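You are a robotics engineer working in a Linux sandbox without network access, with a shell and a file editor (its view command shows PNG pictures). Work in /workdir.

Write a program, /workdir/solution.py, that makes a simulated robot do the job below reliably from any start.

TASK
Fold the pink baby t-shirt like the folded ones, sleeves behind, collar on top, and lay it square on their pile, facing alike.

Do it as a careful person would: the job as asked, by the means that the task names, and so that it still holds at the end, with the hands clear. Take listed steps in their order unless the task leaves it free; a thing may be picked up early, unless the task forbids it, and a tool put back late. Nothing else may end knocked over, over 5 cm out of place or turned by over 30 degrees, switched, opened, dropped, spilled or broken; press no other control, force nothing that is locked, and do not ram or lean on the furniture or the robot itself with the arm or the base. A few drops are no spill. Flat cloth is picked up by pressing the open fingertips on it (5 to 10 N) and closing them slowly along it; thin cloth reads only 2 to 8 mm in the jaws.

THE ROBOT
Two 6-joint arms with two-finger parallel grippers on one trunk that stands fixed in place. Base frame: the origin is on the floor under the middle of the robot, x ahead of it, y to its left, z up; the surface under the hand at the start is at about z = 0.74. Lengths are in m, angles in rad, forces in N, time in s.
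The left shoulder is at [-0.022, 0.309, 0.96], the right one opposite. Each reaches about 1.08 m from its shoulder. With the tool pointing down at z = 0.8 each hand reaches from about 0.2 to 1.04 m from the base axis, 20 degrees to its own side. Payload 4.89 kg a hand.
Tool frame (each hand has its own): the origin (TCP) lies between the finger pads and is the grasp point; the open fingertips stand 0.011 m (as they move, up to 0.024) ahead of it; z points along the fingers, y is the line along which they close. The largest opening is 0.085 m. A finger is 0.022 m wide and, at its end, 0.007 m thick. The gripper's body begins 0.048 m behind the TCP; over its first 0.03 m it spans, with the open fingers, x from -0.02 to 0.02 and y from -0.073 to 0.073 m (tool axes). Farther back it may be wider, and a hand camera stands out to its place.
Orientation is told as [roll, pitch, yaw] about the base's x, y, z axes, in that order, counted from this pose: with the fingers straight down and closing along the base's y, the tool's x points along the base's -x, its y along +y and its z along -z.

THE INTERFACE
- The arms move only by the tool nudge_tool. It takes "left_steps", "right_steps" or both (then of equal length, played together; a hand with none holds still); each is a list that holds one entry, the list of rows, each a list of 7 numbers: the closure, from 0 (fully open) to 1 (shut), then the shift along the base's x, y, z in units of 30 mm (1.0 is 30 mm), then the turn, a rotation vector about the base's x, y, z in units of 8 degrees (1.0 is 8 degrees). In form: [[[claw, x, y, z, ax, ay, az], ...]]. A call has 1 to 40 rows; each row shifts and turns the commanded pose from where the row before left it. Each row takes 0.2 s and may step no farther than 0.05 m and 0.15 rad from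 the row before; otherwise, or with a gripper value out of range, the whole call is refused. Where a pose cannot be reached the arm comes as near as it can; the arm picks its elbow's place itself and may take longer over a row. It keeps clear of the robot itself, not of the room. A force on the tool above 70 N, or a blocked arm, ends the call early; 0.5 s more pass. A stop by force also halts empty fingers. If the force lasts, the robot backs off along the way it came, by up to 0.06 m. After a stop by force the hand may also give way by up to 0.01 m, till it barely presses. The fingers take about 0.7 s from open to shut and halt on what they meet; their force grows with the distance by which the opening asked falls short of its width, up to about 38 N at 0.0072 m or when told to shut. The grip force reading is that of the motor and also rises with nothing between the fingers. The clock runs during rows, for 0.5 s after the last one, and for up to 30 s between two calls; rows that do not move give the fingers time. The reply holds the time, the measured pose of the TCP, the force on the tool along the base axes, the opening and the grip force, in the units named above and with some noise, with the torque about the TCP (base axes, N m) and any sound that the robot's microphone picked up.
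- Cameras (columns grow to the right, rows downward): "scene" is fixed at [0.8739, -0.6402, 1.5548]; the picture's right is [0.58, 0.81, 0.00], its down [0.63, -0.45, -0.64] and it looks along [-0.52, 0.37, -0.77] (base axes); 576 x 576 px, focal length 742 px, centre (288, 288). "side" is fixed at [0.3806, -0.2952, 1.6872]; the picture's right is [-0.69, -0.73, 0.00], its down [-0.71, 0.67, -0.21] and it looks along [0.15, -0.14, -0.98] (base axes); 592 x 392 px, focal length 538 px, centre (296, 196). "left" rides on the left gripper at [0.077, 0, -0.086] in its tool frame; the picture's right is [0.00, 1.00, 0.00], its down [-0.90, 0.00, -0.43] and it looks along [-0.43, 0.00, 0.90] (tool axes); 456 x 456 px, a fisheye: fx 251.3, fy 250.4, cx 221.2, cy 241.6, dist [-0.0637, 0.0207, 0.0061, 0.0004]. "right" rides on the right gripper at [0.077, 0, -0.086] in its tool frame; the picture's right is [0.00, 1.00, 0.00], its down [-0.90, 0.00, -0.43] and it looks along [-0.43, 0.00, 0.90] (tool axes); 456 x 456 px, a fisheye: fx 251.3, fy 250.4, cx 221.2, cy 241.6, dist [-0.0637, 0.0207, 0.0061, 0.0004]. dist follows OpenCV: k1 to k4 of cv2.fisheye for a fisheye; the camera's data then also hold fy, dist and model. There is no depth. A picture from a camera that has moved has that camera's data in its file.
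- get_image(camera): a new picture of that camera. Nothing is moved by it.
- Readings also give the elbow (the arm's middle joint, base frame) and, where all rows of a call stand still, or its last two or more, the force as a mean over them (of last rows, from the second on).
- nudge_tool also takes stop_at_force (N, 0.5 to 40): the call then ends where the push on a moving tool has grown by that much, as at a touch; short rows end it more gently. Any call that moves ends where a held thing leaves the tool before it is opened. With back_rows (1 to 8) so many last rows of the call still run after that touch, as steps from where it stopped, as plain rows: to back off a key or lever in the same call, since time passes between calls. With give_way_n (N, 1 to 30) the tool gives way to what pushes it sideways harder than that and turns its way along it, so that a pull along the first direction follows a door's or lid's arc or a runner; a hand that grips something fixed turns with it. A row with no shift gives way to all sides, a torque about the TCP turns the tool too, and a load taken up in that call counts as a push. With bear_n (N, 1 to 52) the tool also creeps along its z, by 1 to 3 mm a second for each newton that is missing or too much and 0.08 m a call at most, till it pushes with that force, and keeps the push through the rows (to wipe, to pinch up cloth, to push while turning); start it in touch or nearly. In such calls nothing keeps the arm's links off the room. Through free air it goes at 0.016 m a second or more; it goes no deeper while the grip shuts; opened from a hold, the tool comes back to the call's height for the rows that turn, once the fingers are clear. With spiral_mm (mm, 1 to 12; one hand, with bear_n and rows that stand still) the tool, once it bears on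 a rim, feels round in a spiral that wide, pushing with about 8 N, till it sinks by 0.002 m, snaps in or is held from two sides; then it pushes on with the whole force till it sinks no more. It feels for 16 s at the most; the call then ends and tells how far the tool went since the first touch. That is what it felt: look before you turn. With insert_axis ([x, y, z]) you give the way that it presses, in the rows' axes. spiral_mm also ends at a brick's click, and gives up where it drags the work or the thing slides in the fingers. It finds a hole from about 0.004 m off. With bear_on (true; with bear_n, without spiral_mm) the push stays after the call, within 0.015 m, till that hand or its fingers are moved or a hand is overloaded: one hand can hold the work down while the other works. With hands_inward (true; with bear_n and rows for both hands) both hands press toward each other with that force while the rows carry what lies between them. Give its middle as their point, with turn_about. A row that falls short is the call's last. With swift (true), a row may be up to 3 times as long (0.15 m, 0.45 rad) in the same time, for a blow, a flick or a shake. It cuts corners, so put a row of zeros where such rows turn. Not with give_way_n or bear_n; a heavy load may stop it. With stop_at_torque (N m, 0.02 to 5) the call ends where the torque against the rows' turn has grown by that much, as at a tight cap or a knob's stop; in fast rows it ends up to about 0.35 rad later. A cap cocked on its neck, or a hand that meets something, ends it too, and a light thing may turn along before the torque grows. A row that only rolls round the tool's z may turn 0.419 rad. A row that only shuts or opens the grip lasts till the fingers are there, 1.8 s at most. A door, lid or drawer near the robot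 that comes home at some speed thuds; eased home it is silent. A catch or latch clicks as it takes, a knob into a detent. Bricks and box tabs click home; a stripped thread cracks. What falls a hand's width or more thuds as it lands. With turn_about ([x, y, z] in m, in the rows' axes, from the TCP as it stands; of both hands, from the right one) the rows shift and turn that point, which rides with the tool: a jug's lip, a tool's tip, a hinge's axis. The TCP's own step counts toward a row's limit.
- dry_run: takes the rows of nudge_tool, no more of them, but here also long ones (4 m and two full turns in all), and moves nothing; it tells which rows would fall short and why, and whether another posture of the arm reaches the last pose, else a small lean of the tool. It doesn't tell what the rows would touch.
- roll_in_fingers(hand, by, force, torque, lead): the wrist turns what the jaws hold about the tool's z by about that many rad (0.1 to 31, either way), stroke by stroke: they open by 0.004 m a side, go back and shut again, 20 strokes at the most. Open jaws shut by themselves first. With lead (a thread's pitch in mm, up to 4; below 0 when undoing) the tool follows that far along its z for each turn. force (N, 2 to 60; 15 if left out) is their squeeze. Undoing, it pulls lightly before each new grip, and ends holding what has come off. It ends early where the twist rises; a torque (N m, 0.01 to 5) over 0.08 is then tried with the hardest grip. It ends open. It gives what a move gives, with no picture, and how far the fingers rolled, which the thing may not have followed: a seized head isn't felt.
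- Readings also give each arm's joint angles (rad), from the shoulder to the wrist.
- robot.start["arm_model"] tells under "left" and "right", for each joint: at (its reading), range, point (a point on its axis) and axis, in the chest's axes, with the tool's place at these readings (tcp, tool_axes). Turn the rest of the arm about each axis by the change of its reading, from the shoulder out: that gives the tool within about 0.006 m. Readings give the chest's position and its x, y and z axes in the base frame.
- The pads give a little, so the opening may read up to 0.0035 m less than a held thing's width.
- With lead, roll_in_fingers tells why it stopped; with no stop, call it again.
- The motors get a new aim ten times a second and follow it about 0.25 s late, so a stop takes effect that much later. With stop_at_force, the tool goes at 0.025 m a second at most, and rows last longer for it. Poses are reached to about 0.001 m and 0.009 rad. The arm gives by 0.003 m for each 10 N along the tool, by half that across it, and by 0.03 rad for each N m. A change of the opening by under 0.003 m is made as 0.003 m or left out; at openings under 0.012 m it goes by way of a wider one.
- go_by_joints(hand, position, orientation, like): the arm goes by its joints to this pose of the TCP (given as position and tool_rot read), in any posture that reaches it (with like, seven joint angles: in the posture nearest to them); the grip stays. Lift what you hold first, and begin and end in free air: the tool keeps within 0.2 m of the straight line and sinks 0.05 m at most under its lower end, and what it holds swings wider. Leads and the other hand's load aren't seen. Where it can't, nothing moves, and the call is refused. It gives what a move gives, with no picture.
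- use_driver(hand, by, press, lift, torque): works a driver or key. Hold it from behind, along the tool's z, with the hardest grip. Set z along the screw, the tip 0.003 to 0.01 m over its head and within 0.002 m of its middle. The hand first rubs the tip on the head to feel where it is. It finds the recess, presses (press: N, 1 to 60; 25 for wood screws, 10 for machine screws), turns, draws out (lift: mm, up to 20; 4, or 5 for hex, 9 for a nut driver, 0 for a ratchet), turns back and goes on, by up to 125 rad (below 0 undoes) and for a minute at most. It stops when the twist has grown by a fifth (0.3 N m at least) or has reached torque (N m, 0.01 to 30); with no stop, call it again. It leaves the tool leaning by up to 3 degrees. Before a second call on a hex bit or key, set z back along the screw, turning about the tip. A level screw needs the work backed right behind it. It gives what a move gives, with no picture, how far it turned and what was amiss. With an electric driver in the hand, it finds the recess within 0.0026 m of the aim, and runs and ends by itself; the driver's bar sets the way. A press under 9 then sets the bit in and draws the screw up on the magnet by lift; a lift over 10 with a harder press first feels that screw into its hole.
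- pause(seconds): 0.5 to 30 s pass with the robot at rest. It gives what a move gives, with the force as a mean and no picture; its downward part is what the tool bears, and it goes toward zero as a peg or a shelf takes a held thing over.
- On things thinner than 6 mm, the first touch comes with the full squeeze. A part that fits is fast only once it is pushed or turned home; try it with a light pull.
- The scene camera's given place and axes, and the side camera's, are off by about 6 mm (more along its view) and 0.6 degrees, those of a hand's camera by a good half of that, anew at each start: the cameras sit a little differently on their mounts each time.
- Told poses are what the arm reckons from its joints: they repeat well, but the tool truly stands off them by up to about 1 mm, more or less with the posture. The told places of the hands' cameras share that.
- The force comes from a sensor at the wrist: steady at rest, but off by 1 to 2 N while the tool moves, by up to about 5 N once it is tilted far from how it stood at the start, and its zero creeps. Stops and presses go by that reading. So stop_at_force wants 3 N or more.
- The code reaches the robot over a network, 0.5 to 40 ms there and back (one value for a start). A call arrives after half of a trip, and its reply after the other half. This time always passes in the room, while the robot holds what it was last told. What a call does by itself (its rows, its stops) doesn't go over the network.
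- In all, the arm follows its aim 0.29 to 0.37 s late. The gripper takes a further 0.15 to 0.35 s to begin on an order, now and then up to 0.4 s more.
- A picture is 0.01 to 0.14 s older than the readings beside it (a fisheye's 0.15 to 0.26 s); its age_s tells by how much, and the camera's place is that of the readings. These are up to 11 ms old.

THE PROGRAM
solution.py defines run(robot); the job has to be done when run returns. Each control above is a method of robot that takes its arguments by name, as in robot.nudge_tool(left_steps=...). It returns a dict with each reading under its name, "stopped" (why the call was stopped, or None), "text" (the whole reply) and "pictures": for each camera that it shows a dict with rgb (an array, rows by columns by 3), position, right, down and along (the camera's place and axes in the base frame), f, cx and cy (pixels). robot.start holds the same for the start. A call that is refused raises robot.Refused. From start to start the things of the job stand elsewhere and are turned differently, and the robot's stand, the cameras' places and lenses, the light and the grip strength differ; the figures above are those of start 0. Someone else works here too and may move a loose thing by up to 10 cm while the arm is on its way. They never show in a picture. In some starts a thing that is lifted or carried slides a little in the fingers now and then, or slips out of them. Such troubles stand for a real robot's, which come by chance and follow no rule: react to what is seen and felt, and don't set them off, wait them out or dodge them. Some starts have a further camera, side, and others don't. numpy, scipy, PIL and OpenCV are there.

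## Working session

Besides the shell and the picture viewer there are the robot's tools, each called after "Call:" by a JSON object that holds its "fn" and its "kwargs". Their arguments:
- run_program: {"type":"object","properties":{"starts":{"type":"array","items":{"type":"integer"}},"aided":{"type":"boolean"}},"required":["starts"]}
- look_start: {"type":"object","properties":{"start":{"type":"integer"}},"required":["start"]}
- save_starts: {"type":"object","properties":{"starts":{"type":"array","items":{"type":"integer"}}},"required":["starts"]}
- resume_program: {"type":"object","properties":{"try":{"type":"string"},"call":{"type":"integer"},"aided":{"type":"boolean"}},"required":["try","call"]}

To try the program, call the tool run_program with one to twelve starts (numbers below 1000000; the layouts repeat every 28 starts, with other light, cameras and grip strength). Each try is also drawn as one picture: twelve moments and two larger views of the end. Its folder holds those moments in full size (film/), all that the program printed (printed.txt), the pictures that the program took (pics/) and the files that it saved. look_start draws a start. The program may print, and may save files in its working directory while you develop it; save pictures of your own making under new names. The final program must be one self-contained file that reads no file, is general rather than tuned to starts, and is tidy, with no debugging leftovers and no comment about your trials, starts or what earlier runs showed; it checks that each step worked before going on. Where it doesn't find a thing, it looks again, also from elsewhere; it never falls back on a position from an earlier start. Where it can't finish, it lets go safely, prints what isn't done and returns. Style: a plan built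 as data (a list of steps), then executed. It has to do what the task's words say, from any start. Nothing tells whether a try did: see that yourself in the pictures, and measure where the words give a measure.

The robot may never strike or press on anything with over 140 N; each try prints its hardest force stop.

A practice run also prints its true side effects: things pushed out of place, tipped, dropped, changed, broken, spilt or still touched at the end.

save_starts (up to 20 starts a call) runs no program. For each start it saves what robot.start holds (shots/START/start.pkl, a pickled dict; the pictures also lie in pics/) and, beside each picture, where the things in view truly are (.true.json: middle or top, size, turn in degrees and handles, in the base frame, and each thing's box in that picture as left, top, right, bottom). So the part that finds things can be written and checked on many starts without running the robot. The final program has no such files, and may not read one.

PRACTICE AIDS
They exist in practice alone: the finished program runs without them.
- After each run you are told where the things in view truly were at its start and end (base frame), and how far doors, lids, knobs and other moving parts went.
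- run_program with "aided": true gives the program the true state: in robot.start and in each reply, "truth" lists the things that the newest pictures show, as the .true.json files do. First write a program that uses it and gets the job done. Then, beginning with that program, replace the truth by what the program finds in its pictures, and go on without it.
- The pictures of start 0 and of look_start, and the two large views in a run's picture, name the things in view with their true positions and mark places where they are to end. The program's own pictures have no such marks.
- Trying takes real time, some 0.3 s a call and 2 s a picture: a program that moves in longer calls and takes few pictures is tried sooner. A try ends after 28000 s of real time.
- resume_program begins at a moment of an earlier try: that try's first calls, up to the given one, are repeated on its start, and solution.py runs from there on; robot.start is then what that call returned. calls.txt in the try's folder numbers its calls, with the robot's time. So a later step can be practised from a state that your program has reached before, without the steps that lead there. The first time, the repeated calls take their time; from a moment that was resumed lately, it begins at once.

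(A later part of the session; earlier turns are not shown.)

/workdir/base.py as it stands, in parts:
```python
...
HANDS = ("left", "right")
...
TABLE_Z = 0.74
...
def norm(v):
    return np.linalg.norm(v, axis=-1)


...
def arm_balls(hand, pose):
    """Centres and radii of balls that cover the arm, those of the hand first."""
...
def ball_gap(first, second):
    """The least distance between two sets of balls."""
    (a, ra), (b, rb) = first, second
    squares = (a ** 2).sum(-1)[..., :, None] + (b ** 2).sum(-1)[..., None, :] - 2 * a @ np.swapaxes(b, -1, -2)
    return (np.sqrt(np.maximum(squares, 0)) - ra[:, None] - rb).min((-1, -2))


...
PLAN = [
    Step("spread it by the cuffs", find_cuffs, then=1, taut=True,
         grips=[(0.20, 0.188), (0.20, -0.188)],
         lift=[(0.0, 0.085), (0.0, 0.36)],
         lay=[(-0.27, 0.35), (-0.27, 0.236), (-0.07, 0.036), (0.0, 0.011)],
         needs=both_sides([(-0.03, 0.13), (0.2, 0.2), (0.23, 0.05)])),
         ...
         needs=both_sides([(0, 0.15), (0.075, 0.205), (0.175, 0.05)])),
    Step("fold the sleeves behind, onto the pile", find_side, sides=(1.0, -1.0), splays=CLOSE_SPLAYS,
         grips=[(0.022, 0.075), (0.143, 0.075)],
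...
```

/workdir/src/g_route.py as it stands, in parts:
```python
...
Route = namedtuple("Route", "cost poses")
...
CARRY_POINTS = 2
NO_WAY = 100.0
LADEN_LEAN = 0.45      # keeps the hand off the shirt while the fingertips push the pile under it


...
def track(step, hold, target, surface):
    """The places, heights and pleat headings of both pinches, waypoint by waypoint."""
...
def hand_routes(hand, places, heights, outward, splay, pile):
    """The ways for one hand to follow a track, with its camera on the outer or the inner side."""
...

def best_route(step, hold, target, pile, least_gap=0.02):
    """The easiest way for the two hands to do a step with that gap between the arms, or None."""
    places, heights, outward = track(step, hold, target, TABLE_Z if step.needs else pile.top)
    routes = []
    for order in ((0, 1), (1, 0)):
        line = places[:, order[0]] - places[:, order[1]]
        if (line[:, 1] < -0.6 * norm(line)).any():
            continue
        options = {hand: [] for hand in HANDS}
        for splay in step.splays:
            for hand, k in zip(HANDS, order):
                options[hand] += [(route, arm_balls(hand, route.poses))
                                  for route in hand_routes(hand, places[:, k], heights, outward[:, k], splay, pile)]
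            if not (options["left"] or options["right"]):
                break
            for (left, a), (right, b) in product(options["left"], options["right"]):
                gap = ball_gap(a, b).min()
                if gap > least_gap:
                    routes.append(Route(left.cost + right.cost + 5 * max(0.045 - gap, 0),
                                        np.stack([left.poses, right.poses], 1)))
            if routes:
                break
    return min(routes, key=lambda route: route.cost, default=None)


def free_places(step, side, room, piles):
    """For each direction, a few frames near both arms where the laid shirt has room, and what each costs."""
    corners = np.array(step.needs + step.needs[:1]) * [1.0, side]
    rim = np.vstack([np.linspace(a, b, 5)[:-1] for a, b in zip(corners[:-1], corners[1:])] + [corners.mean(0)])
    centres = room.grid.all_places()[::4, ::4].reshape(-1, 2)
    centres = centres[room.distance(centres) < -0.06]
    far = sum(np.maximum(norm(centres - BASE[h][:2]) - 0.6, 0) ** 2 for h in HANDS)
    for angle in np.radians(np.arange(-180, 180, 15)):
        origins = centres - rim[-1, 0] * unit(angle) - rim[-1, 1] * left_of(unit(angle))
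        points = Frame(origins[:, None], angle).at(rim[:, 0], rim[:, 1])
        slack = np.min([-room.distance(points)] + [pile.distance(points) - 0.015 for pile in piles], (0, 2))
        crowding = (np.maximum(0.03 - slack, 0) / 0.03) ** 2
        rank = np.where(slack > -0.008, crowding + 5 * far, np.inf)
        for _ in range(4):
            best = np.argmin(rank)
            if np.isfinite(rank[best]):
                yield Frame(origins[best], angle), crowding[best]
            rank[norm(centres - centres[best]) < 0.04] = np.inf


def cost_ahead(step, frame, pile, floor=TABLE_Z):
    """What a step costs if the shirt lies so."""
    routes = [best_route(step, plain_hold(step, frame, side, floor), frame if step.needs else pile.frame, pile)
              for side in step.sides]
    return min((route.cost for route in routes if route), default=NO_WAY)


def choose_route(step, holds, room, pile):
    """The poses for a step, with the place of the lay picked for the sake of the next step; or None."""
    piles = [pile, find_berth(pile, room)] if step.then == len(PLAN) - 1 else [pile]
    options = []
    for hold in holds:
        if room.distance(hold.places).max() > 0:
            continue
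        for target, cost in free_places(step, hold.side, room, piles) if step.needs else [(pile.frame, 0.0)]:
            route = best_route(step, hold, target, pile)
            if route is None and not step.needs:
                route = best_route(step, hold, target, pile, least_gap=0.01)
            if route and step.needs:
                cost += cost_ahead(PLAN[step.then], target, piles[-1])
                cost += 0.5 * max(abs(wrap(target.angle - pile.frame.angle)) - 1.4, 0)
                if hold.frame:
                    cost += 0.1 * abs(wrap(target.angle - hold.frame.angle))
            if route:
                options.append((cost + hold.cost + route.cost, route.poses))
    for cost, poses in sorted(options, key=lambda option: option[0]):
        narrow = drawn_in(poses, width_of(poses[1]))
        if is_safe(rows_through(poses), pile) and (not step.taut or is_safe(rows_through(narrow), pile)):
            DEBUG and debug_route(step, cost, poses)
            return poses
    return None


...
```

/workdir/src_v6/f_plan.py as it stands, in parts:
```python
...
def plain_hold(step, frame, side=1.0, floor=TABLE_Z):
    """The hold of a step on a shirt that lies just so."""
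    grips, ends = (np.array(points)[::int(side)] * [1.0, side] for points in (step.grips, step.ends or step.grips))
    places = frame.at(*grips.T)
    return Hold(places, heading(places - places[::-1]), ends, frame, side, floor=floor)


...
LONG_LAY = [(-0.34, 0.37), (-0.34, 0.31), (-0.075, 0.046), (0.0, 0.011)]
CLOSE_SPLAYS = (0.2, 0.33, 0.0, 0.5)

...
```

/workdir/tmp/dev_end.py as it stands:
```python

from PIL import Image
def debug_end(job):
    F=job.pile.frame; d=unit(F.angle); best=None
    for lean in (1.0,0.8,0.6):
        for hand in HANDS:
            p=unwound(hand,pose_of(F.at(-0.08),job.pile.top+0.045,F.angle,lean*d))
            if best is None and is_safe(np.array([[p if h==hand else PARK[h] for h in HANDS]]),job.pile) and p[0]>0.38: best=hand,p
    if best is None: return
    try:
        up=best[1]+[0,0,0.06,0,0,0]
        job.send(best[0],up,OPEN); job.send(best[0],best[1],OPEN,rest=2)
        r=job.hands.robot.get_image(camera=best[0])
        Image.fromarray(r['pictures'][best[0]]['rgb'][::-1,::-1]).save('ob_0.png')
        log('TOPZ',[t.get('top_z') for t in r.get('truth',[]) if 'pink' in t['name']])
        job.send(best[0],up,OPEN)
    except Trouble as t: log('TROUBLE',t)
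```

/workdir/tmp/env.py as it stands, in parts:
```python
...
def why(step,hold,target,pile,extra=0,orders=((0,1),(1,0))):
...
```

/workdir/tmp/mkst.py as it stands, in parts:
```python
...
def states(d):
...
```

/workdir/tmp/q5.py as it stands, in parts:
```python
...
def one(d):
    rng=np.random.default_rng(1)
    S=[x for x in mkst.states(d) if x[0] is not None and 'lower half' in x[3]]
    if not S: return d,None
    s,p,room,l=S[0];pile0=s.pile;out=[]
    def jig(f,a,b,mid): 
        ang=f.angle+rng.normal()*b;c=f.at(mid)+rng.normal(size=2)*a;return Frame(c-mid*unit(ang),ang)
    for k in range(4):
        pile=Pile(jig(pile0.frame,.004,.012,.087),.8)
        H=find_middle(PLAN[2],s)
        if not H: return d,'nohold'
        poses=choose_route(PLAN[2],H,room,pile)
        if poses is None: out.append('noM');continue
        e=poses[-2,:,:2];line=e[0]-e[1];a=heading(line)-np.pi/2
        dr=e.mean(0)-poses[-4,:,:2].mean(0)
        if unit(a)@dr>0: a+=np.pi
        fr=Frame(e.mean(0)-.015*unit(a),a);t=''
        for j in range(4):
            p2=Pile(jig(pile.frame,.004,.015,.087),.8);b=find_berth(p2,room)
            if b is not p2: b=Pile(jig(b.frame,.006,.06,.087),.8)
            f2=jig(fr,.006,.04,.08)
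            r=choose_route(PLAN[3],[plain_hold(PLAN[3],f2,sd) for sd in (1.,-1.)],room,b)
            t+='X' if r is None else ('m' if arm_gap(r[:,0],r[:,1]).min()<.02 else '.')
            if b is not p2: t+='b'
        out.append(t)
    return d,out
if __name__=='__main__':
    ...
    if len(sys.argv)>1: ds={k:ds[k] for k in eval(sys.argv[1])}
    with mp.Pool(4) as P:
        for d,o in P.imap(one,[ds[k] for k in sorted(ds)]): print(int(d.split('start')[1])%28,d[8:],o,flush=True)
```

```bash
cd /workdir/tmp; grep -h "ROUTE fold" ../runs/044_*/log.txt ../runs/043_start79/log.txt| cut -c1-200; cat > q6.py <<'E'
from p6 import *
import mkst
d='../runs/044_start112'
S=[x for x in mkst.states(d) if x[0] is not None and 'sleeves behind' in x[3]]
s,p,room,l=S[0];st=PLAN[3]
for h in st.find(st,s):
    print(h.places,h.side)
    for ex in (0,.13):
        print('extra',ex);why(st,h,s.pile.frame,s.pile,ex)
E
python q6.py | grep -v "roll -[23]\|roll 2"
```

```text
ROUTE fold the lower half behind: cost 0.65 pinch [[0.556, -0.375], [0.708, -0.52]] end [[0.739, 0.024], [0.844, -0.158]] lean pinch [9. 0.] max [19. 28.] end [0. 0.] gap 0.044
ROUTE fold the sleeves behind, onto the pile: cost 0.44 pinch [[0.866, 0.063], [0.762, 0.002]] end [[0.671, -0.083], [0.55, -0.08]] lean pinch [ 5. 11.] max [41. 11.] end [19. 11.] gap 0.023
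ROUTE fold the lower half behind: cost 0.65 pinch [[0.549, -0.061], [0.652, -0.244]] end [[0.434, 0.124], [0.434, -0.086]] lean pinch [0. 0.] max [0. 0.] end [0. 0.] gap 0.064
ROUTE fold the sleeves behind, onto the pile: cost 0.54 pinch [[0.44, -0.062], [0.561, -0.064]] end [[0.637, 0.165], [0.754, 0.132]] lean pinch [11. 11.] max [11. 38.] end [11.  9.] gap 0.021
ROUTE fold the lower half behind: cost 1.07 pinch [[0.587, -0.339], [0.692, -0.521]] end [[0.474, -0.196], [0.474, -0.406]] lean pinch [7. 0.] max [14.  0.] end [0. 0.] gap 0.064
ROUTE fold the sleeves behind, onto the pile: cost 0.90 pinch [[0.48, -0.378], [0.601, -0.381]] end [[0.675, -0.177], [0.795, -0.184]] lean pinch [29.  0.] max [29.  0.] end [29.  0.] gap 0.025
ROUTE fold the lower half behind: cost 0.61 pinch [[0.706, 0.017], [0.709, -0.193]] end [[0.574, 0.026], [0.628, -0.177]] lean pinch [0. 0.] max [0. 0.] end [0. 0.] gap 0.064
ROUTE fold the sleeves behind, onto the pile: cost 0.54 pinch [[0.743, -0.114], [0.627, -0.146]] end [[0.93, 0.232], [0.82, 0.182]] lean pinch [ 9. 11.] max [20. 39.] end [ 7. 17.] gap 0.023
ROUTE fold the lower half behind: cost 1.16 pinch [[0.699, -0.309], [0.758, -0.511]] end [[0.534, -0.314], [0.588, -0.517]] lean pinch [18.  0.] max [24.  0.] end [0. 0.] gap 0.045
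ROUTE fold the sleeves behind, onto the pile: cost 1.05 pinch [[0.546, -0.344], [0.662, -0.31]] end [[0.619, -0.02], [0.726, -0.077]] lean pinch [29. 11.] max [61. 11.] end [29. 11.] gap 0.027
ROUTE fold the lower half behind: cost 0.60 pinch [[0.696, -0.224], [0.806, -0.403]] end [[0.737, -0.045], [0.683, -0.248]] lean pinch [2. 0.] max [28.  0.] end [0. 0.] gap 0.064
ROUTE fold the sleeves behind, onto the pile: cost 0.38 pinch [[0.734, -0.078], [0.851, -0.108]] end [[0.538, 0.029], [0.656, 0.004]] lean pinch [11. 10.] max [20. 19.] end [11. 19.] gap 0.025
ROUTE fold the lower half behind: cost 0.55 pinch [[0.696, -0.161], [0.804, -0.341]] end [[0.574, -0.116], [0.574, -0.326]] lean pinch [0. 0.] max [5. 0.] end [0. 0.] gap 0.064
ROUTE fold the sleeves behind, onto the pile: cost 0.44 pinch [[0.703, -0.144], [0.582, -0.149]] end [[0.811, 0.2], [0.697, 0.16]] lean pinch [10. 11.] max [33. 16.] end [19. 11.] gap 0.029
ROUTE fold the lower half behind: cost 0.57 pinch [[0.568, -0.251], [0.622, -0.454]] end [[0.589, -0.181], [0.441, -0.329]] lean pinch [0. 0.] max [24.  0.] end [0. 0.] gap 0.064
ROUTE fold the sleeves behind, onto the pile: cost 0.39 pinch [[0.464, -0.319], [0.551, -0.403]] end [[0.535, -0.054], [0.655, -0.07]] lean pinch [11. 11.] max [11. 11.] end [11. 11.] gap 0.028
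ROUTE fold the lower half behind: cost 0.82 pinch [[0.692, -0.275], [0.837, -0.426]] end [[0.579, -0.236], [0.684, -0.418]] lean pinch [9. 0.] max [19.  0.] end [0. 0.] gap 0.045
ROUTE fold the sleeves behind, onto the pile: cost 0.64 pinch [[0.703, -0.195], [0.599, -0.257]] end [[0.841, 0.055], [0.724, 0.024]] lean pinch [ 5. 19.] max [46. 19.] end [ 9. 19.] gap 0.028
ROUTE fold the lower half behind: cost 0.77 pinch [[0.627, -0.313], [0.772, -0.465]] end [[0.514, -0.234], [0.568, -0.437]] lean pinch [7. 0.] max [19.  0.] end [0. 0.] gap 0.053
ROUTE fold the sleeves behind, onto the pile: cost 0.59 pinch [[0.526, -0.262], [0.643, -0.232]] end [[0.647, 0.034], [0.745, -0.036]] lean pinch [19. 11.] max [34. 11.] end [19. 11.] gap 0.029
ROUTE fold the lower half behind: cost 1.60 pinch [[0.692, -0.228], [0.838, -0.379]] end [[0.554, 0.124], [0.554, -0.086]] lean pinch [2. 0.] max [14.  0.] end [0. 0.] gap 0.052
ROUTE fold the lower half behind: cost 2.01 pinch [[0.685, -0.237], [0.835, -0.384]] end [[0.683, -0.179], [0.578, -0.361]] lean pinch [2. 0.] max [38.  0.] end [0. 0.] gap 0.048
ROUTE fold the sleeves behind, onto the pile: cost 1.68 pinch [[0.607, -0.332], [0.71, -0.395]] end [[0.769, -0.053], [0.89, -0.062]] lean pinch [29. 19.] max [29. 29.] end [29.  9.] gap 0.026
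ROUTE fold the lower half behind: cost 0.57 pinch [[0.607, 0.014], [0.611, -0.196]] end [[0.537, 0.075], [0.483, -0.128]] lean pinch [0. 0.] max [0. 0.] end [0. 0.] gap 0.064
ROUTE fold the sleeves behind, onto the pile: cost 0.49 pinch [[0.498, -0.099], [0.614, -0.131]] end [[0.645, 0.227], [0.744, 0.158]] lean pinch [11. 11.] max [11. 46.] end [11. 11.] gap 0.033
ROUTE fold the lower half behind: cost 1.06 pinch [[0.706, 0.089], [0.701, -0.121]] end [[0.836, -0.044], [0.633, -0.098]] lean pinch [0. 0.] max [38.  0.] end [0. 0.] gap 0.040
ROUTE fold the sleeves behind, onto the pile: cost 0.70 pinch [[0.664, -0.097], [0.693, -0.214]] end [[0.696, 0.07], [0.813, 0.041]] lean pinch [19. 11.] max [19. 32.] end [19.  9.] gap 0.030
[[0.762 0.002]
 [0.866 0.063]] 1.0
extra 0
left spare [120 126 109  16  30  82 149 159 109  73 132 226 252 240] roll 0.6 1.0 gnd [ 74   9  54 157 157 157 157 157 157 157 127  44  25  89] lean [11 11 11 25 14 11 11 11 11 11 11 11 11 11]
right spare [ 12  17  13  18  19  18  43  68 140 180 176 170 161 142] roll -0.3 0.3 gnd [ 79  14  59 157 157 157 157 157 157 154 127  44  25  89] lean [ 8  8  8 26 12  3 11 11 11 11 11 11 11 11]
gap [-62 -62 -61 -68 -58 -32  20  19   5   5   5  15  19  19]
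gap [-62 -62 -61 -68 -58 -32  13  13   5   5   5  13  13  13]
gap [-62 -62 -61 -68 -58 -32  13  13   5   5   5  13  13  13]
gap [-62 -62 -61 -68 -58 -43 -42 -42 -31 -22 -35 -42 -42 -42]
left spare [14 22 13 18 13 21 26 13 34 13 30 52 73 62] roll 0.4 0.9 gnd [ 79  14  59 157 157 157 157 157 157 154 127  44  25  89] lean [ 4  4  9 37 22 13  6  8  9 10  7 11 11 11]
right spare [146 152 148  55 122 176 216 247 242 187 198 218 232 253] roll -0.5 0.3 gnd [ 74   9  54 157 157 157 157 157 157 157 127  44  25  89] lean [11 11 11 11 11 11 11 11 11 11 11 11 11 11]
gap [21 21 31 34 22 12 15 22 25 33 27 35 31 31]
gap [-2 -2  6  4  1 -6 -2  5  7 17  6 13 13 13]
gap [ 7  7 11 -4 -2  0  6 10 10 15 11 13 13 13]
gap [-48 -48 -43  -4  -2 -22 -41 -46 -14  -4 -27 -42 -42 -42]
extra 0.13
left spare [135 140 123  30  28 107 177 187 133  94 155 249 276 266] roll 0.6 1.0 gnd [ 61  -3  41 157 157 157 157 157 157 157 126  43  24  88] lean [18 18 18 31 18 18 18 18 18 18 18 18 18 18]
right spare [ 19  24  19  27  29  29  14  38 107 146 142 137 128 110] roll -0.3 0.3 gnd [ 79  14  59 157 157 157 157 157 157 153 126  43  24  88] lean [10 10  9 28 14  6 18 18 18 18 18 18 18 18]
gap [-56 -56 -53 -71 -68  -4  83  83  75  54  78  83  83  83]
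gap [-56 -56 -53 -71 -68  -4  44  44  46  48  45  44  44  44]
gap [-56 -56 -53 -71 -68  -4  44  44  46  48  45  44  44  44]
gap [-56 -56 -53 -71 -68 -32  -9  -9  -5   0  -7  -9  -9  -9]
left spare [12 20 19 21 13 17 19 30 30 33 26 22 43 31] roll 0.4 0.9 gnd [ 79  14  58 157 157 157 157 157 157 153 127  43  24  88] lean [ 5  5 15 40 25 16 11 11 13 16 12 18 18 18]
right spare [179 183 181  92 159 211 247 277 207 151 164 189 205 225] roll -0.5 0.3 gnd [ 61  -3  41 157 157 157 157 157 157 157 126  43  24  88] lean [18 18 18 18 18 18 18 18 18 18 18 18 18 18]
gap [44 44 67 59 51 45 53 53 58 64 61 83 83 83]
gap [ 8  8 29 31 21 11 16 17 26 36 27 44 44 44]
gap [23 23 35 15 17 21 29 29 33 30 35 44 44 44]
gap [-34 -34 -18  15   0 -17 -26 -25  -5  10 -12  -9  -9  -9]
[[ 0.942 -0.067]
 [ 0.837 -0.127]] -1.0
extra 0
left spare [-126 -120   18   23   32   30   16   17   33   60   42   15   14   30] roll 0.4 0.9 gnd [ 79  14  57 157 157 157 157 157 157 154 127  44  26  89] lean [11 11 24 19 18 17 17 13  8 11 11 11  9  8]
right spare [134 139 139  64 147 220 282 287 287 267 268 183 162 181] roll -0.6 0.3 gnd [ 79  14  59 157 157 157 157 157 157 157 127  44  25  89] lean [11 11 11 11 11 11 11 11 11 11 11 11 11 11]
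gap [40 40 32 23 19 16 12 12 13 16 26 40 34 23]
gap [13 13  9  4  1 -1 -3 -5  5 16 15 13  9  0]
gap [13 13  3  4  2  0 -1  0 11 16 15 13 11  8]
gap [-42 -42  -1 -11 -12 -12 -12 -22 -40 -22 -35 -42 -45 -40]
left spare [ 12  14  24  26  46  54  50  78 194 261 228 180 160 143] roll 0.5 1.1 gnd [ 35 -29  59 157 157 157 157 157 157 157 127  44  25  89] lean [31 31 14 11 11 11 11 11 11 11 11 11 11 11]
right spare [ 12  17  19  25  22  15  94 110 110 103 137 195 210 194] roll -0.4 0.3 gnd [ 79  14  59 157 157 157 157 157 157 154 127  44  25  89] lean [11 11 11 26  7 11 11 11 11 11 11 11 11 11]
gap [-22 -21 -58 -77 -74   4   6   7  25  39  24   9   7   7]
gap [-22 -21 -58 -77 -74   4   6   7  16  19  15   9   7   7]
gap [-22 -21 -58 -77 -74   4   6   7  16  19  15   9   7   7]
gap [-22 -21 -58 -77 -74 -42 -42 -42 -31 -22 -35 -42 -42 -42]
extra 0.13
left spare [-147 -140   12   25   32   28   13   14   27   30   13   15   14   26] roll 0.4 0.9 gnd [ 78  13  56 157 157 157 157 157 157 153 126  43  27  89] lean [18 18 27 23 21 20 19 16 12 18 18 15 14 13]
right spare [166 170 171 101 184 256 272 253 271 293 238 152 131 148] roll -0.6 0.3 gnd [ 78  13  58 157 157 157 157 157 157 157 126  43  24  88] lean [18 18 18 18 18 18 18 18 18 18 18 18 18 18]
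gap [83 83 63 57 52 47 43 45 62 86 84 71 66 57]
gap [44 44 31 24 19 15 11 12 24 48 45 33 29 21]
gap [44 44 26 27 24 22 19 22 32 48 45 37 33 31]
gap [ -9  -9   2  -4  -6  -8  -9 -17 -23   0  -7 -17 -20 -23]
left spare [ 13  14  23  44  67  77  75 103 221 290 254 202 180 165] roll 0.5 1.1 gnd [ 33 -31  38 157 157 157 157 157 157 157 126  43  24  88] lean [32 32 20 18 18 18 18 18 18 18 18 18 18 18]
right spare [ 19  23  24  12  32  25  63  79  79  73 104 161 175 160] roll -0.3 0.3 gnd [ 79  14  59 157 157 157 157 157 157 153 126  43  24  88] lean [12 12 12 23  9 10 18 18 18 18 18 18 18 18]
gap [-22 -20 -42 -72 -58  30  49  59  84  86  84  81  79  79]
gap [-22 -20 -42 -72 -58  29  44  44  46  48  45  44  44  44]
gap [-22 -20 -42 -72 -58  20  44  44  46  48  45  44  44  44]
gap [-22 -20 -42 -72 -58 -27  -9  -9  -5   0  -7  -9  -9  -9]
```

```bash
cd /workdir; python - <<'E'
p='src/g_route.py';s=open(p).read()
a=s.index('def best_route(');b=s.index('def free_places(')
s=s[:a]+'''def best_route(step, hold, target, pile, wanted_gap):
    """The easiest way for the two hands to do a step, or None; the arms may fall a little short of that gap."""
    places, heights, outward = track(step, hold, target, TABLE_Z if step.needs else pile.top)
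    routes = []
    for order in ((0, 1), (1, 0)):
        line = places[:, order[0]] - places[:, order[1]]
        if (line[:, 1] < -0.6 * norm(line)).any():
            continue
        options = {hand: [] for hand in HANDS}
        widest = 0.0
        for splay in step.splays:
            for hand, k in zip(HANDS, order):
                options[hand] += [(route, arm_balls(hand, route.poses))
                                  for route in hand_routes(hand, places[:, k], heights, outward[:, k], splay, pile)]
            for (left, a), (right, b) in product(options["left"], options["right"]):
                gap = ball_gap(a, b).min()
                widest = max(widest, gap)
                if gap > wanted_gap - 0.01:
                    routes.append(Route(left.cost + right.cost + 5 * max(0.045 - gap, 0) + (gap < wanted_gap),
                                        np.stack([left.poses, right.poses], 1)))
            if widest > wanted_gap or not (options["left"] or options["right"]):
                break
    return min(routes, key=lambda route: route.cost, default=None)


'''+s[b:]
s=s.replace('''            route = best_route(step, hold, target, pile)
            if route is None and not step.needs:
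                route = best_route(step, hold, target, pile, least_gap=0.01)
''','''            route = best_route(step, hold, target, pile, GAP)
''')
s=s.replace('''    routes = [best_route(step, plain_hold(step, frame, side, floor), frame if step.needs else pile.frame, pile)
              for side in step.sides]''','''    target = frame if step.needs else pile.frame
    routes = [best_route(step, plain_hold(step, frame, side, floor), target, pile, GAP_AHEAD) for side in step.sides]''')
s=s.replace("NO_WAY = 100.0\n","NO_WAY = 100.0\nGAP, GAP_AHEAD = 0.02, 0.028      # between the arms, in the step at hand and as planned for the next\n")
open(p,'w').write(s)
p='src/f_plan.py';s=open(p).read()
s=s.replace("CLOSE_SPLAYS = (0.2, 0.33, 0.0, 0.5)","CLOSE_SPLAYS = (0.2, 0.26, 0.33, 0.0, 0.42, 0.5)")
open(p,'w').write(s)
E
./mk.sh; cd tmp; sed -i 's/mp.Pool(4)/mp.Pool(2)/; s/    return d,out/    return d,out+["%.0fs"%TM[0],"cost %.2f"%TM[1]]/; s/        poses=choose_route(PLAN\[2\],H,room,pile)/        t0=time.process_time();poses=choose_route(PLAN[2],H,room,pile);TM[0]=time.process_time()-t0/; s/^base.debug_route=.*/TM=[0,0]\nbase.debug_route=lambda st,c,p:TM.__setitem__(1,c)/' q5.py; OMP_NUM_THREADS=1 timeout 575 python q5.py '[0,4,5,7,13,15,20,21,22,23,25,11,14]'
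```

```text
0 044_start112 ['....', '....', '....', '....', '3s', 'cost 0.50']
4 044_start116 ['....', '....', '....', '....', '4s', 'cost 0.71']
5 038_start33 ['....', '....', '....', '....', '4s', 'cost 0.43']
7 038_start35 ['.b.b.b.b', '.b.b.b.b', '.b.b.b.b', '.b.b.b.b', '2s', 'cost 0.44']
11 044_start123 ['....', '....', '....', '....', '2s', 'cost 0.52']
13 043_start97 ['....', '....', '....', '....', '2s', 'cost 0.48']
14 044_start126 ['....', '....', '....', '....', '1s', 'cost 0.34']
15 044_start127 ['....', '....', '....', '....', '3s', 'cost 0.42']
20 039_start76 ['.b.b.b.b', '.b.b.b.b', '.b.b.b.b', '.b.b.b.b', '4s', 'cost 0.66']
21 039_start77 ['....', '....', '....', '....', '4s', 'cost 0.65']
22 043_start78 ['.b.b.b.b', '.b.b.b.b', '.b.b.b.b', '.b.b.b.b', '4s', 'cost 0.43']
23 043_start79 ['.b.b.b.b', '.b.b.b.b', '.b.b.b.b', '.b.b.b.b', '5s', 'cost 0.90']
25 044_start137 ['....', 'm...', '....', '...m', '4s', 'cost 2.08']
```

```bash
cd /workdir; cat base.py tmp/dev_end.py > solution.py; python -c "import solution"
```

```text
(no output)
```

Call:
{"fn": "run_program", "kwargs": {"starts": [140,143,147,148,153,160,161,162,163,164,165,167]}}

```text
start 140: the program ran to its end; ended at 173 s after 67 calls; force stops 0; side effects: none; picture: runs/045_start140/film.png
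truly, at the start (base frame, m): pink baby t-shirt middle [0.663, -0.352, 0.76], its own corners (two of the hem, then the upper outer ends) [[0.597, -0.389, 0.741], [0.647, -0.428, 0.744], [0.704, -0.456, 0.741], [0.597, -0.271, 0.743]], the middle of its top edge [0.692, -0.365, 0.741], 28% lying open; folded baby t-shirt middle [0.608, -0.139, 0.79], turned -92.0 degrees; folded baby t-shirt middle [0.609, -0.148, 0.77], turned -91.0 degrees; folded baby t-shirt middle [0.615, -0.144, 0.75], turned -94.0 degrees; red tape gun middle [0.639, 0.214, 0.769], turned 10.0 degrees
truly, at the end (base frame, m): pink baby t-shirt middle [0.605, -0.146, 0.812], its own corners (two of the hem, then the upper outer ends) [[0.667, -0.122, 0.802], [0.661, -0.169, 0.803], [0.633, -0.127, 0.801], [0.619, -0.176, 0.813]], the middle of its top edge [0.697, -0.14, 0.8], 31% lying open; white shipping carton back bottom flap middle [0.534, 0.45, 0.75], turned to 0.0 degrees (shut 90.0, open 0.0); white shipping carton right bottom flap middle [0.538, 0.42, 0.744], turned to -0.0 degrees (shut 90.0, open 0.0); white shipping carton back wall middle [0.62, 0.45, 0.75], turned to 178.0 degrees (shut 90.0, open 0.0); white shipping carton right wall middle [0.62, 0.42, 0.744], turned to 2.0 degrees (shut 90.0, open 0.0); white shipping carton left bottom flap middle [0.538, 0.62, 0.747], turned to 0.0 degrees (shut 90.0, open 0.0); white shipping carton left wall middle [0.62, 0.62, 0.747], turned to 2.0 degrees (shut 90.0, open 0.0); white shipping carton back top flap middle [0.705, 0.45, 0.75], turned to 0.0 degrees (shut 90.0, open 0.0); red tape gun middle [0.639, 0.214, 0.769], turned 10.0 degrees; folded baby t-shirt middle [0.607, -0.139, 0.79], turned -92.0 degrees
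truly, parts that move: white shipping carton back bottom flap turns from 90 (shut) to 0 (open) degrees: 0 at the start, 0 to 0 on the way, 0 at the end; white shipping carton right bottom flap turns from 90 (shut) to 0 (open) degrees: -0 at the start, -0 to -0 on the way, -0 at the end; white shipping carton back wall turns from 90 (shut) to 0 (open) degrees: 178 at the start, 178 to 178 on the way, 178 at the end; white shipping carton right wall turns from 90 (shut) to 0 (open) degrees: 2 at the start, 2 to 2 on the way, 2 at the end; white shipping carton front bottom flap turns from 90 (shut) to 0 (open) degrees: 0 at the start, 0 to 0 on the way, 0 at the end; white shipping carton left bottom flap turns from 90 (shut) to 0 (open) degrees: 0 at the start, 0 to 0 on the way, 0 at the end; white shipping carton left wall turns from 90 (shut) to 0 (open) degrees: 2 at the start, 2 to 2 on the way, 2 at the end; white shipping carton back top flap turns from 90 (shut) to 0 (open) degrees: 0 at the start, 0 to 0 on the way, 0 at the end

start 143: the program ran to its end; ended at 865 s after 287 calls; force stops 0; side effects: none; picture: runs/045_start143/film.png
truly, at the start (base frame, m): pink baby t-shirt middle [0.614, -0.329, 0.76], its own corners (two of the hem, then the upper outer ends) [[0.575, -0.394, 0.741], [0.637, -0.403, 0.744], [0.701, -0.399, 0.741], [0.517, -0.29, 0.743]], the middle of its top edge [0.646, -0.326, 0.741], 28% lying open; folded baby t-shirt middle [0.769, 0.029, 0.79], turned -94.0 degrees; folded baby t-shirt middle [0.77, 0.019, 0.77], turned -93.0 degrees; folded baby t-shirt middle [0.776, 0.022, 0.75], turned -96.0 degrees; red tape gun middle [0.639, 0.264, 0.769], turned 10.0 degrees
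truly, at the end (base frame, m): pink baby t-shirt middle [0.764, 0.026, 0.812], its own corners (two of the hem, then the upper outer ends) [[0.834, 0.029, 0.802], [0.833, -0.035, 0.802], [0.766, 0.028, 0.812], [0.786, -0.017, 0.801]], the middle of its top edge [0.854, 0.023, 0.805], 29% lying open; white shipping carton back bottom flap middle [0.534, 0.5, 0.75], turned to 0.0 degrees (shut 90.0, open 0.0); white shipping carton right bottom flap middle [0.538, 0.47, 0.744], turned to -0.0 degrees (shut 90.0, open 0.0); white shipping carton right wall middle [0.62, 0.47, 0.744], turned to 2.0 degrees (shut 90.0, open 0.0); white shipping carton back wall middle [0.62, 0.5, 0.75], turned to 178.0 degrees (shut 90.0, open 0.0); red tape gun middle [0.639, 0.264, 0.769], turned 10.0 degrees; white shipping carton right top flap middle [0.702, 0.47, 0.744], turned to -0.0 degrees (shut 90.0, open 0.0); white shipping carton back top flap middle [0.705, 0.5, 0.75], turned to 0.0 degrees (shut 90.0, open 0.0)
truly, parts that move: white shipping carton back bottom flap turns from 90 (shut) to 0 (open) degrees: 0 at the start, 0 to 0 on the way, 0 at the end; white shipping carton right bottom flap turns from 90 (shut) to 0 (open) degrees: -0 at the start, -0 to -0 on the way, -0 at the end; white shipping carton right wall turns from 90 (shut) to 0 (open) degrees: 2 at the start, 2 to 2 on the way, 2 at the end; white shipping carton back wall turns from 90 (shut) to 0 (open) degrees: 178 at the start, 178 to 178 on the way, 178 at the end; white shipping carton right top flap turns from 90 (shut) to 0 (open) degrees: -0 at the start, -0 to -0 on the way, -0 at the end; white shipping carton back top flap turns from 90 (shut) to 0 (open) degrees: 0 at the start, 0 to 0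 on the way, 0 at the end; white shipping carton left bottom flap turns from 90 (shut) to 0 (open) degrees: 0 at the start, 0 to 0 on the way, 0 at the end; white shipping carton front bottom flap turns from 90 (shut) to 0 (open) degrees: 0 at the start, 0 to 0 on the way, 0 at the end

start 147: the program ran to its end; ended at 204 s after 73 calls; force stops 0; side effects: none; picture: runs/045_start147/film.png
truly, at the start (base frame, m): pink baby t-shirt middle [0.805, -0.015, 0.76], its own corners (two of the hem, then the upper outer ends) [[0.73, -0.02, 0.741], [0.758, -0.077, 0.744], [0.797, -0.127, 0.741], [0.782, 0.086, 0.743]], the middle of its top edge [0.826, -0.04, 0.741], 27% lying open; folded baby t-shirt middle [0.914, 0.274, 0.79], turned -135.0 degrees; folded baby t-shirt middle [0.911, 0.266, 0.77], turned -134.0 degrees; folded baby t-shirt middle [0.917, 0.267, 0.75], turned -136.0 degrees
truly, at the end (base frame, m): pink baby t-shirt middle [0.918, 0.28, 0.815], its own corners (two of the hem, then the upper outer ends) [[0.895, 0.221, 0.802], [0.876, 0.243, 0.803], [0.929, 0.243, 0.801], [0.888, 0.287, 0.823]], the middle of its top edge [0.859, 0.218, 0.802], 27% lying open
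truly, parts that move: white shipping carton back bottom flap turns from 90 (shut) to 0 (open) degrees: 0 at the start, 0 to 0 on the way, 0 at the end; white shipping carton back wall turns from 90 (shut) to 0 (open) degrees: 178 at the start, 178 to 178 on the way, 178 at the end; white shipping carton back top flap turns from 90 (shut) to 0 (open) degrees: 0 at the start, 0 to 0 on the way, 0 at the end

start 148: the program ran to its end; ended at 173 s after 67 calls; force stops 0; side effects: none; picture: runs/045_start148/film.png
truly, at the start (base frame, m): pink baby t-shirt middle [0.687, -0.181, 0.76], its own corners (two of the hem, then the upper outer ends) [[0.642, -0.241, 0.741], [0.703, -0.257, 0.744], [0.767, -0.259, 0.741], [0.594, -0.133, 0.743]], the middle of its top edge [0.719, -0.181, 0.741], 28% lying open; folded baby t-shirt middle [0.749, 0.04, 0.79], turned -67.0 degrees; folded baby t-shirt middle [0.753, 0.038, 0.77], turned -66.0 degrees; folded baby t-shirt middle [0.756, 0.047, 0.75], turned -69.0 degrees
truly, at the end (base frame, m): pink baby t-shirt middle [0.746, 0.025, 0.812], its own corners (two of the hem, then the upper outer ends) [[0.787, 0.082, 0.804], [0.798, 0.029, 0.802], [0.744, 0.059, 0.801], [0.771, 0.032, 0.813]], the middle of its top edge [0.83, 0.059, 0.802], 31% lying open; white shipping carton right bottom flap middle [0.538, 0.57, 0.744], turned to -0.0 degrees (shut 90.0, open 0.0); white shipping carton back bottom flap middle [0.534, 0.6, 0.75], turned to 0.0 degrees (shut 90.0, open 0.0); red tape gun middle [0.639, 0.364, 0.769], turned 10.0 degrees; white shipping carton right wall middle [0.62, 0.57, 0.744], turned to 2.0 degrees (shut 90.0, open 0.0); white shipping carton back wall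 middle [0.62, 0.6, 0.75], turned to 178.0 degrees (shut 90.0, open 0.0)
truly, parts that move: white shipping carton right bottom flap turns from 90 (shut) to 0 (open) degrees: -0 at the start, -0 to -0 on the way, -0 at the end; white shipping carton back bottom flap turns from 90 (shut) to 0 (open) degrees: 0 at the start, 0 to 0 on the way, 0 at the end; white shipping carton right wall turns from 90 (shut) to 0 (open) degrees: 2 at the start, 2 to 2 on the way, 2 at the end; white shipping carton back wall turns from 90 (shut) to 0 (open) degrees: 178 at the start, 178 to 178 on the way, 178 at the end

start 153: the program ran to its end; ended at 289 s after 101 calls; force stops 0; side effects: none; picture: runs/045_start153/film.png
truly, at the start (base frame, m): pink baby t-shirt middle [0.726, -0.336, 0.76], its own corners (two of the hem, then the upper outer ends) [[0.7, -0.406, 0.741], [0.764, -0.403, 0.744], [0.825, -0.387, 0.741], [0.624, -0.316, 0.743]], the middle of its top edge [0.757, -0.326, 0.741], 28% lying open; folded baby t-shirt middle [0.628, -0.042, 0.79], turned -87.0 degrees; folded baby t-shirt middle [0.632, -0.047, 0.77], turned -86.0 degrees; folded baby t-shirt middle [0.637, -0.042, 0.75], turned -88.0 degrees; red tape gun middle [0.689, 0.214, 0.769], turned 10.0 degrees
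truly, at the end (base frame, m): pink baby t-shirt middle [0.624, -0.051, 0.815], its own corners (two of the hem, then the upper outer ends) [[0.695, -0.02, 0.811], [0.678, -0.046, 0.802], [0.632, -0.016, 0.801], [0.639, -0.077, 0.819]], the middle of its top edge [0.709, -0.054, 0.803], 27% lying open; white shipping carton back bottom flap middle [0.585, 0.45, 0.75], turned to 0.0 degrees (shut 90.0, open 0.0); white shipping carton right bottom flap middle [0.588, 0.42, 0.744], turned to -0.0 degrees (shut 90.0, open 0.0); white shipping carton front bottom flap middle [0.585, 0.59, 0.741], turned to 0.0 degrees (shut 90.0, open 0.0); white shipping carton back wall middle [0.67, 0.45, 0.75], turned to 178.0 degrees (shut 90.0, open 0.0); white shipping carton right wall middle [0.67, 0.42, 0.744], turned to 2.0 degrees (shut 90.0, open 0.0); white shipping carton left bottom flap middle [0.588, 0.62, 0.747], turned to 0.0 degrees (shut 90.0, open 0.0)
truly, parts that move: white shipping carton back bottom flap turns from 90 (shut) to 0 (open) degrees: 0 at the start, 0 to 0 on the way, 0 at the end; white shipping carton right bottom flap turns from 90 (shut) to 0 (open) degrees: -0 at the start, -0 to -0 on the way, -0 at the end; white shipping carton front bottom flap turns from 90 (shut) to 0 (open) degrees: 0 at the start, 0 to 0 on the way, 0 at the end; white shipping carton back wall turns from 90 (shut) to 0 (open) degrees: 178 at the start, 178 to 178 on the way, 178 at the end; white shipping carton right wall turns from 90 (shut) to 0 (open) degrees: 2 at the start, 2 to 2 on the way, 2 at the end; white shipping carton left bottom flap turns from 90 (shut) to 0 (open) degrees: 0 at the start, 0 to 0 on the way, 0 at the end

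start 160: the program ran to its end; ended at 208 s after 77 calls; force stops 0; side effects: none; picture: runs/045_start160/film.png
truly, at the start (base frame, m): pink baby t-shirt middle [0.804, -0.065, 0.76], its own corners (two of the hem, then the upper outer ends) [[0.758, -0.124, 0.741], [0.82, -0.14, 0.744], [0.883, -0.143, 0.741], [0.712, -0.016, 0.743]], the middle of its top edge [0.836, -0.065, 0.741], 28% lying open; folded baby t-shirt middle [0.845, 0.216, 0.79], turned -111.0 degrees; folded baby t-shirt middle [0.843, 0.2, 0.77], turned -110.0 degrees; folded baby t-shirt middle [0.85, 0.205, 0.75], turned -113.0 degrees
truly, at the end (base frame, m): pink baby t-shirt middle [0.84, 0.22, 0.812], its own corners (two of the hem, then the upper outer ends) [[0.889, 0.205, 0.804], [0.864, 0.16, 0.816], [0.856, 0.223, 0.811], [0.847, 0.177, 0.802]], the middle of its top edge [0.93, 0.186, 0.798], 31% lying open

start 161: the program ran to its end; ended at 176 s after 67 calls; force stops 0; side effects: none; picture: runs/045_start161/film.png
truly, at the start (base frame, m): pink baby t-shirt middle [0.763, -0.355, 0.76], its own corners (two of the hem, then the upper outer ends) [[0.716, -0.414, 0.741], [0.777, -0.431, 0.744], [0.841, -0.435, 0.741], [0.672, -0.305, 0.743]], the middle of its top edge [0.795, -0.356, 0.741], 28% lying open; folded baby t-shirt middle [0.76, -0.039, 0.79], turned -85.0 degrees; folded baby t-shirt middle [0.764, -0.043, 0.77], turned -84.0 degrees; folded baby t-shirt middle [0.769, -0.038, 0.75], turned -86.0 degrees; red tape gun middle [0.689, 0.264, 0.769], turned 10.0 degrees
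truly, at the end (base frame, m): pink baby t-shirt middle [0.749, -0.038, 0.813], its own corners (two of the hem, then the upper outer ends) [[0.817, 0.021, 0.802], [0.813, -0.04, 0.801], [0.771, 0.0, 0.801], [0.75, -0.052, 0.81]], the middle of its top edge [0.835, -0.035, 0.804], 29% lying open; white shipping carton back bottom flap middle [0.584, 0.5, 0.75], turned to 0.0 degrees (shut 90.0, open 0.0); white shipping carton right bottom flap middle [0.588, 0.47, 0.744], turned to -0.0 degrees (shut 90.0, open 0.0); white shipping carton right wall middle [0.67, 0.47, 0.744], turned to 2.0 degrees (shut 90.0, open 0.0); white shipping carton back wall middle [0.67, 0.5, 0.75], turned to 178.0 degrees (shut 90.0, open 0.0); white shipping carton front bottom flap middle [0.584, 0.64, 0.741], turned to 0.0 degrees (shut 90.0, open 0.0); white shipping carton left bottom flap middle [0.588, 0.67, 0.747], turned to 0.0 degrees (shut 90.0, open 0.0); red tape gun middle [0.689, 0.264, 0.769], turned 10.0 degrees
truly, parts that move: white shipping carton back bottom flap turns from 90 (shut) to 0 (open) degrees: 0 at the start, 0 to 0 on the way, 0 at the end; white shipping carton right bottom flap turns from 90 (shut) to 0 (open) degrees: -0 at the start, -0 to -0 on the way, -0 at the end; white shipping carton right wall turns from 90 (shut) to 0 (open) degrees: 2 at the start, 2 to 2 on the way, 2 at the end; white shipping carton back wall turns from 90 (shut) to 0 (open) degrees: 178 at the start, 178 to 178 on the way, 178 at the end; white shipping carton front bottom flap turns from 90 (shut) to 0 (open) degrees: 0 at the start, 0 to 0 on the way, 0 at the end; white shipping carton left bottom flap turns from 90 (shut) to 0 (open) degrees: 0 at the start,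 0 to 0 on the way, 0 at the end

start 162: the program ran to its end; ended at 216 s after 77 calls; force stops 0; side effects: none; picture: runs/045_start162/film.png
truly, at the start (base frame, m): pink baby t-shirt middle [0.775, -0.029, 0.76], its own corners (two of the hem, then the upper outer ends) [[0.73, -0.089, 0.741], [0.792, -0.104, 0.744], [0.855, -0.106, 0.741], [0.682, 0.019, 0.743]], the middle of its top edge [0.807, -0.028, 0.741], 28% lying open; folded baby t-shirt middle [0.872, 0.314, 0.79], turned -125.0 degrees; folded baby t-shirt middle [0.868, 0.307, 0.77], turned -124.0 degrees
truly, at the end (base frame, m): pink baby t-shirt middle [0.863, 0.316, 0.811], its own corners (two of the hem, then the upper outer ends) [[0.924, 0.291, 0.802], [0.906, 0.259, 0.802], [0.895, 0.33, 0.81], [0.856, 0.291, 0.801]], the middle of its top edge [0.935, 0.259, 0.804], 31% lying open

start 163: the program ran to its end; ended at 215 s after 79 calls; force stops 0; side effects: none; picture: runs/045_start163/film.png
truly, at the start (base frame, m): pink baby t-shirt middle [0.759, 0.056, 0.76], its own corners (two of the hem, then the upper outer ends) [[0.693, 0.02, 0.741], [0.743, -0.019, 0.744], [0.8, -0.047, 0.741], [0.693, 0.138, 0.743]], the middle of its top edge [0.788, 0.043, 0.741], 28% lying open; folded baby t-shirt middle [0.815, 0.355, 0.79], turned -100.0 degrees; folded baby t-shirt middle [0.815, 0.34, 0.77], turned -99.0 degrees; folded baby t-shirt middle [0.822, 0.344, 0.75], turned -102.0 degrees
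truly, at the end (base frame, m): pink baby t-shirt middle [0.809, 0.342, 0.813], its own corners (two of the hem, then the upper outer ends) [[0.889, 0.342, 0.802], [0.876, 0.296, 0.801], [0.836, 0.373, 0.816], [0.819, 0.317, 0.802]], the middle of its top edge [0.891, 0.323, 0.809], 28% lying open
truly, parts that move: white shipping carton right top flap turns from 90 (shut) to 0 (open) degrees: -0 at the start, -0 to -0 on the way, -0 at the end; white shipping carton right wall turns from 90 (shut) to 0 (open) degrees: 2 at the start, 2 to 2 on the way, 2 at the end; white shipping carton back top flap turns from 90 (shut) to 0 (open) degrees: 0 at the start, 0 to 0 on the way, 0 at the end; white shipping carton back wall turns from 90 (shut) to 0 (open) degrees: 178 at the start, 178 to 178 on the way, 178 at the end; white shipping carton right bottom flap turns from 90 (shut) to 0 (open) degrees: -0 at the start, -0 to -0 on the way, -0 at the end

start 164: the program ran to its end; ended at 429 s after 161 calls; force stops 0; side effects: none; picture: runs/045_start164/film.png
truly, at the start (base frame, m): pink baby t-shirt middle [0.583, -0.097, 0.76], its own corners (two of the hem, then the upper outer ends) [[0.522, -0.141, 0.741], [0.576, -0.174, 0.744], [0.636, -0.196, 0.741], [0.509, -0.024, 0.743]], the middle of its top edge [0.614, -0.107, 0.741], 28% lying open; folded baby t-shirt middle [0.488, 0.169, 0.79], turned -106.0 degrees; folded baby t-shirt middle [0.487, 0.152, 0.77], turned -105.0 degrees; folded baby t-shirt middle [0.493, 0.157, 0.75], turned -107.0 degrees; red tape gun middle [0.539, 0.514, 0.769], turned 10.0 degrees
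truly, at the end (base frame, m): pink baby t-shirt middle [0.485, 0.173, 0.812], its own corners (two of the hem, then the upper outer ends) [[0.549, 0.161, 0.802], [0.521, 0.119, 0.805], [0.509, 0.19, 0.809], [0.493, 0.133, 0.801]], the middle of its top edge [0.573, 0.154, 0.803], 29% lying open; red tape gun middle [0.539, 0.514, 0.769], turned 10.0 degrees; folded baby t-shirt middle [0.487, 0.167, 0.79], turned -106.0 degrees; folded baby t-shirt middle [0.487, 0.151, 0.77], turned -105.0 degrees; folded baby t-shirt middle [0.493, 0.156, 0.75], turned -107.0 degrees; white shipping carton right bottom flap middle [0.438, 0.72, 0.744], turned to -0.0 degrees (shut 90.0, open 0.0)
truly, parts that move: white shipping carton right bottom flap turns from 90 (shut) to 0 (open) degrees: -0 at the start, -0 to -0 on the way, -0 at the end

start 165: the program ran to its end; ended at 179 s after 67 calls; force stops 0; side effects: none; picture: runs/045_start165/film.png
truly, at the start (base frame, m): pink baby t-shirt middle [0.788, -0.324, 0.76], its own corners (two of the hem, then the upper outer ends) [[0.733, -0.376, 0.741], [0.791, -0.402, 0.744], [0.853, -0.415, 0.741], [0.705, -0.261, 0.743]], the middle of its top edge [0.82, -0.33, 0.741], 28% lying open; folded baby t-shirt middle [0.838, 0.004, 0.79], turned -95.0 degrees; folded baby t-shirt middle [0.839, -0.007, 0.77], turned -94.0 degrees; folded baby t-shirt middle [0.844, -0.003, 0.75], turned -96.0 degrees; red tape gun middle [0.739, 0.314, 0.769], turned 10.0 degrees
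truly, at the end (base frame, m): pink baby t-shirt middle [0.822, 0.006, 0.812], its own corners (two of the hem, then the upper outer ends) [[0.879, 0.009, 0.802], [0.871, -0.035, 0.813], [0.847, 0.03, 0.809], [0.849, -0.033, 0.801]], the middle of its top edge [0.916, 0.0, 0.802], 30% lying open; white shipping carton right bottom flap middle [0.638, 0.52, 0.744], turned to -0.0 degrees (shut 90.0, open 0.0); white shipping carton back bottom flap middle [0.634, 0.55, 0.75], turned to 0.0 degrees (shut 90.0, open 0.0)
truly, parts that move: white shipping carton right bottom flap turns from 90 (shut) to 0 (open) degrees: -0 at the start, -0 to -0 on the way, -0 at the end; white shipping carton back bottom flap turns from 90 (shut) to 0 (open) degrees: 0 at the start, 0 to 0 on the way, 0 at the end

start 167: the program ran to its end; ended at 176 s after 68 calls; force stops 0; side effects: none; picture: runs/045_start167/film.png
truly, at the start (base frame, m): pink baby t-shirt middle [0.61, -0.374, 0.76], its own corners (two of the hem, then the upper outer ends) [[0.541, -0.405, 0.741], [0.587, -0.449, 0.744], [0.642, -0.481, 0.741], [0.552, -0.287, 0.743]], the middle of its top edge [0.638, -0.39, 0.741], 28% lying open; folded baby t-shirt middle [0.639, -0.072, 0.79], turned -63.0 degrees; folded baby t-shirt middle [0.643, -0.077, 0.77], turned -62.0 degrees; folded baby t-shirt middle [0.646, -0.067, 0.75], turned -64.0 degrees; red tape gun middle [0.589, 0.164, 0.769], turned 10.0 degrees
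truly, at the end (base frame, m): pink baby t-shirt middle [0.636, -0.076, 0.813], its own corners (two of the hem, then the upper outer ends) [[0.689, -0.023, 0.802], [0.703, -0.069, 0.802], [0.637, -0.039, 0.801], [0.657, -0.09, 0.808]], the middle of its top edge [0.711, -0.04, 0.805], 29% lying open; white shipping carton back bottom flap middle [0.484, 0.4, 0.75], turned to 0.0 degrees (shut 90.0, open 0.0); white shipping carton right bottom flap middle [0.488, 0.37, 0.744], turned to -0.0 degrees (shut 90.0, open 0.0); white shipping carton back wall middle [0.57, 0.4, 0.75], turned to 178.0 degrees (shut 90.0, open 0.0); white shipping carton front bottom flap middle [0.484, 0.54, 0.741], turned to 0.0 degrees (shut 90.0, open 0.0); white shipping carton right wall middle [0.57, 0.37, 0.744], turned to 2.0 degrees (shut 90.0, open 0.0); white shipping carton left bottom flap middle [0.488, 0.57, 0.747], turned to 0.0 degrees (shut 90.0, open 0.0); white shipping carton left wall middle [0.57, 0.57, 0.747], turned to 2.0 degrees (shut 90.0, open 0.0); white shipping carton back top flap middle [0.655, 0.4, 0.75], turned to 0.0 degrees (shut 90.0, open 0.0); white shipping carton left top flap middle [0.652, 0.57, 0.747], turned to 0.0 degrees (shut 90.0, open 0.0); red tape gun middle [0.589, 0.164, 0.769], turned 10.0 degrees; disc box middle [0.48, 0.75, 0.778], turned -90.0 degrees
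truly, parts that move: white shipping carton back bottom flap turns from 90 (shut) to 0 (open) degrees: 0 at the start, 0 to 0 on the way, 0 at the end; white shipping carton right bottom flap turns from 90 (shut) to 0 (open) degrees: -0 at the start, -0 to -0 on the way, -0 at the end; white shipping carton back wall turns from 90 (shut) to 0 (open) degrees: 178 at the start, 178 to 178 on the way, 178 at the end; white shipping carton front bottom flap turns from 90 (shut) to 0 (open) degrees: 0 at the start, 0 to 0 on the way, 0 at the end; white shipping carton right wall turns from 90 (shut) to 0 (open) degrees: 2 at the start, 2 to 2 on the way, 2 at the end; white shipping carton left bottom flap turns from 90 (shut) to 0 (open) degrees: 0 at the start, 0 to 0 on the way, 0 at the end; white shipping carton left wall turns from 90 (shut) to 0 (open) degrees: 2 at the start, 2 to 2 on the way, 2 at the end; white shipping carton back top flap turns from 90 (shut) to 0 (open) degrees: 0 at the start, 0 to 0 on the way, 0 at the end
```

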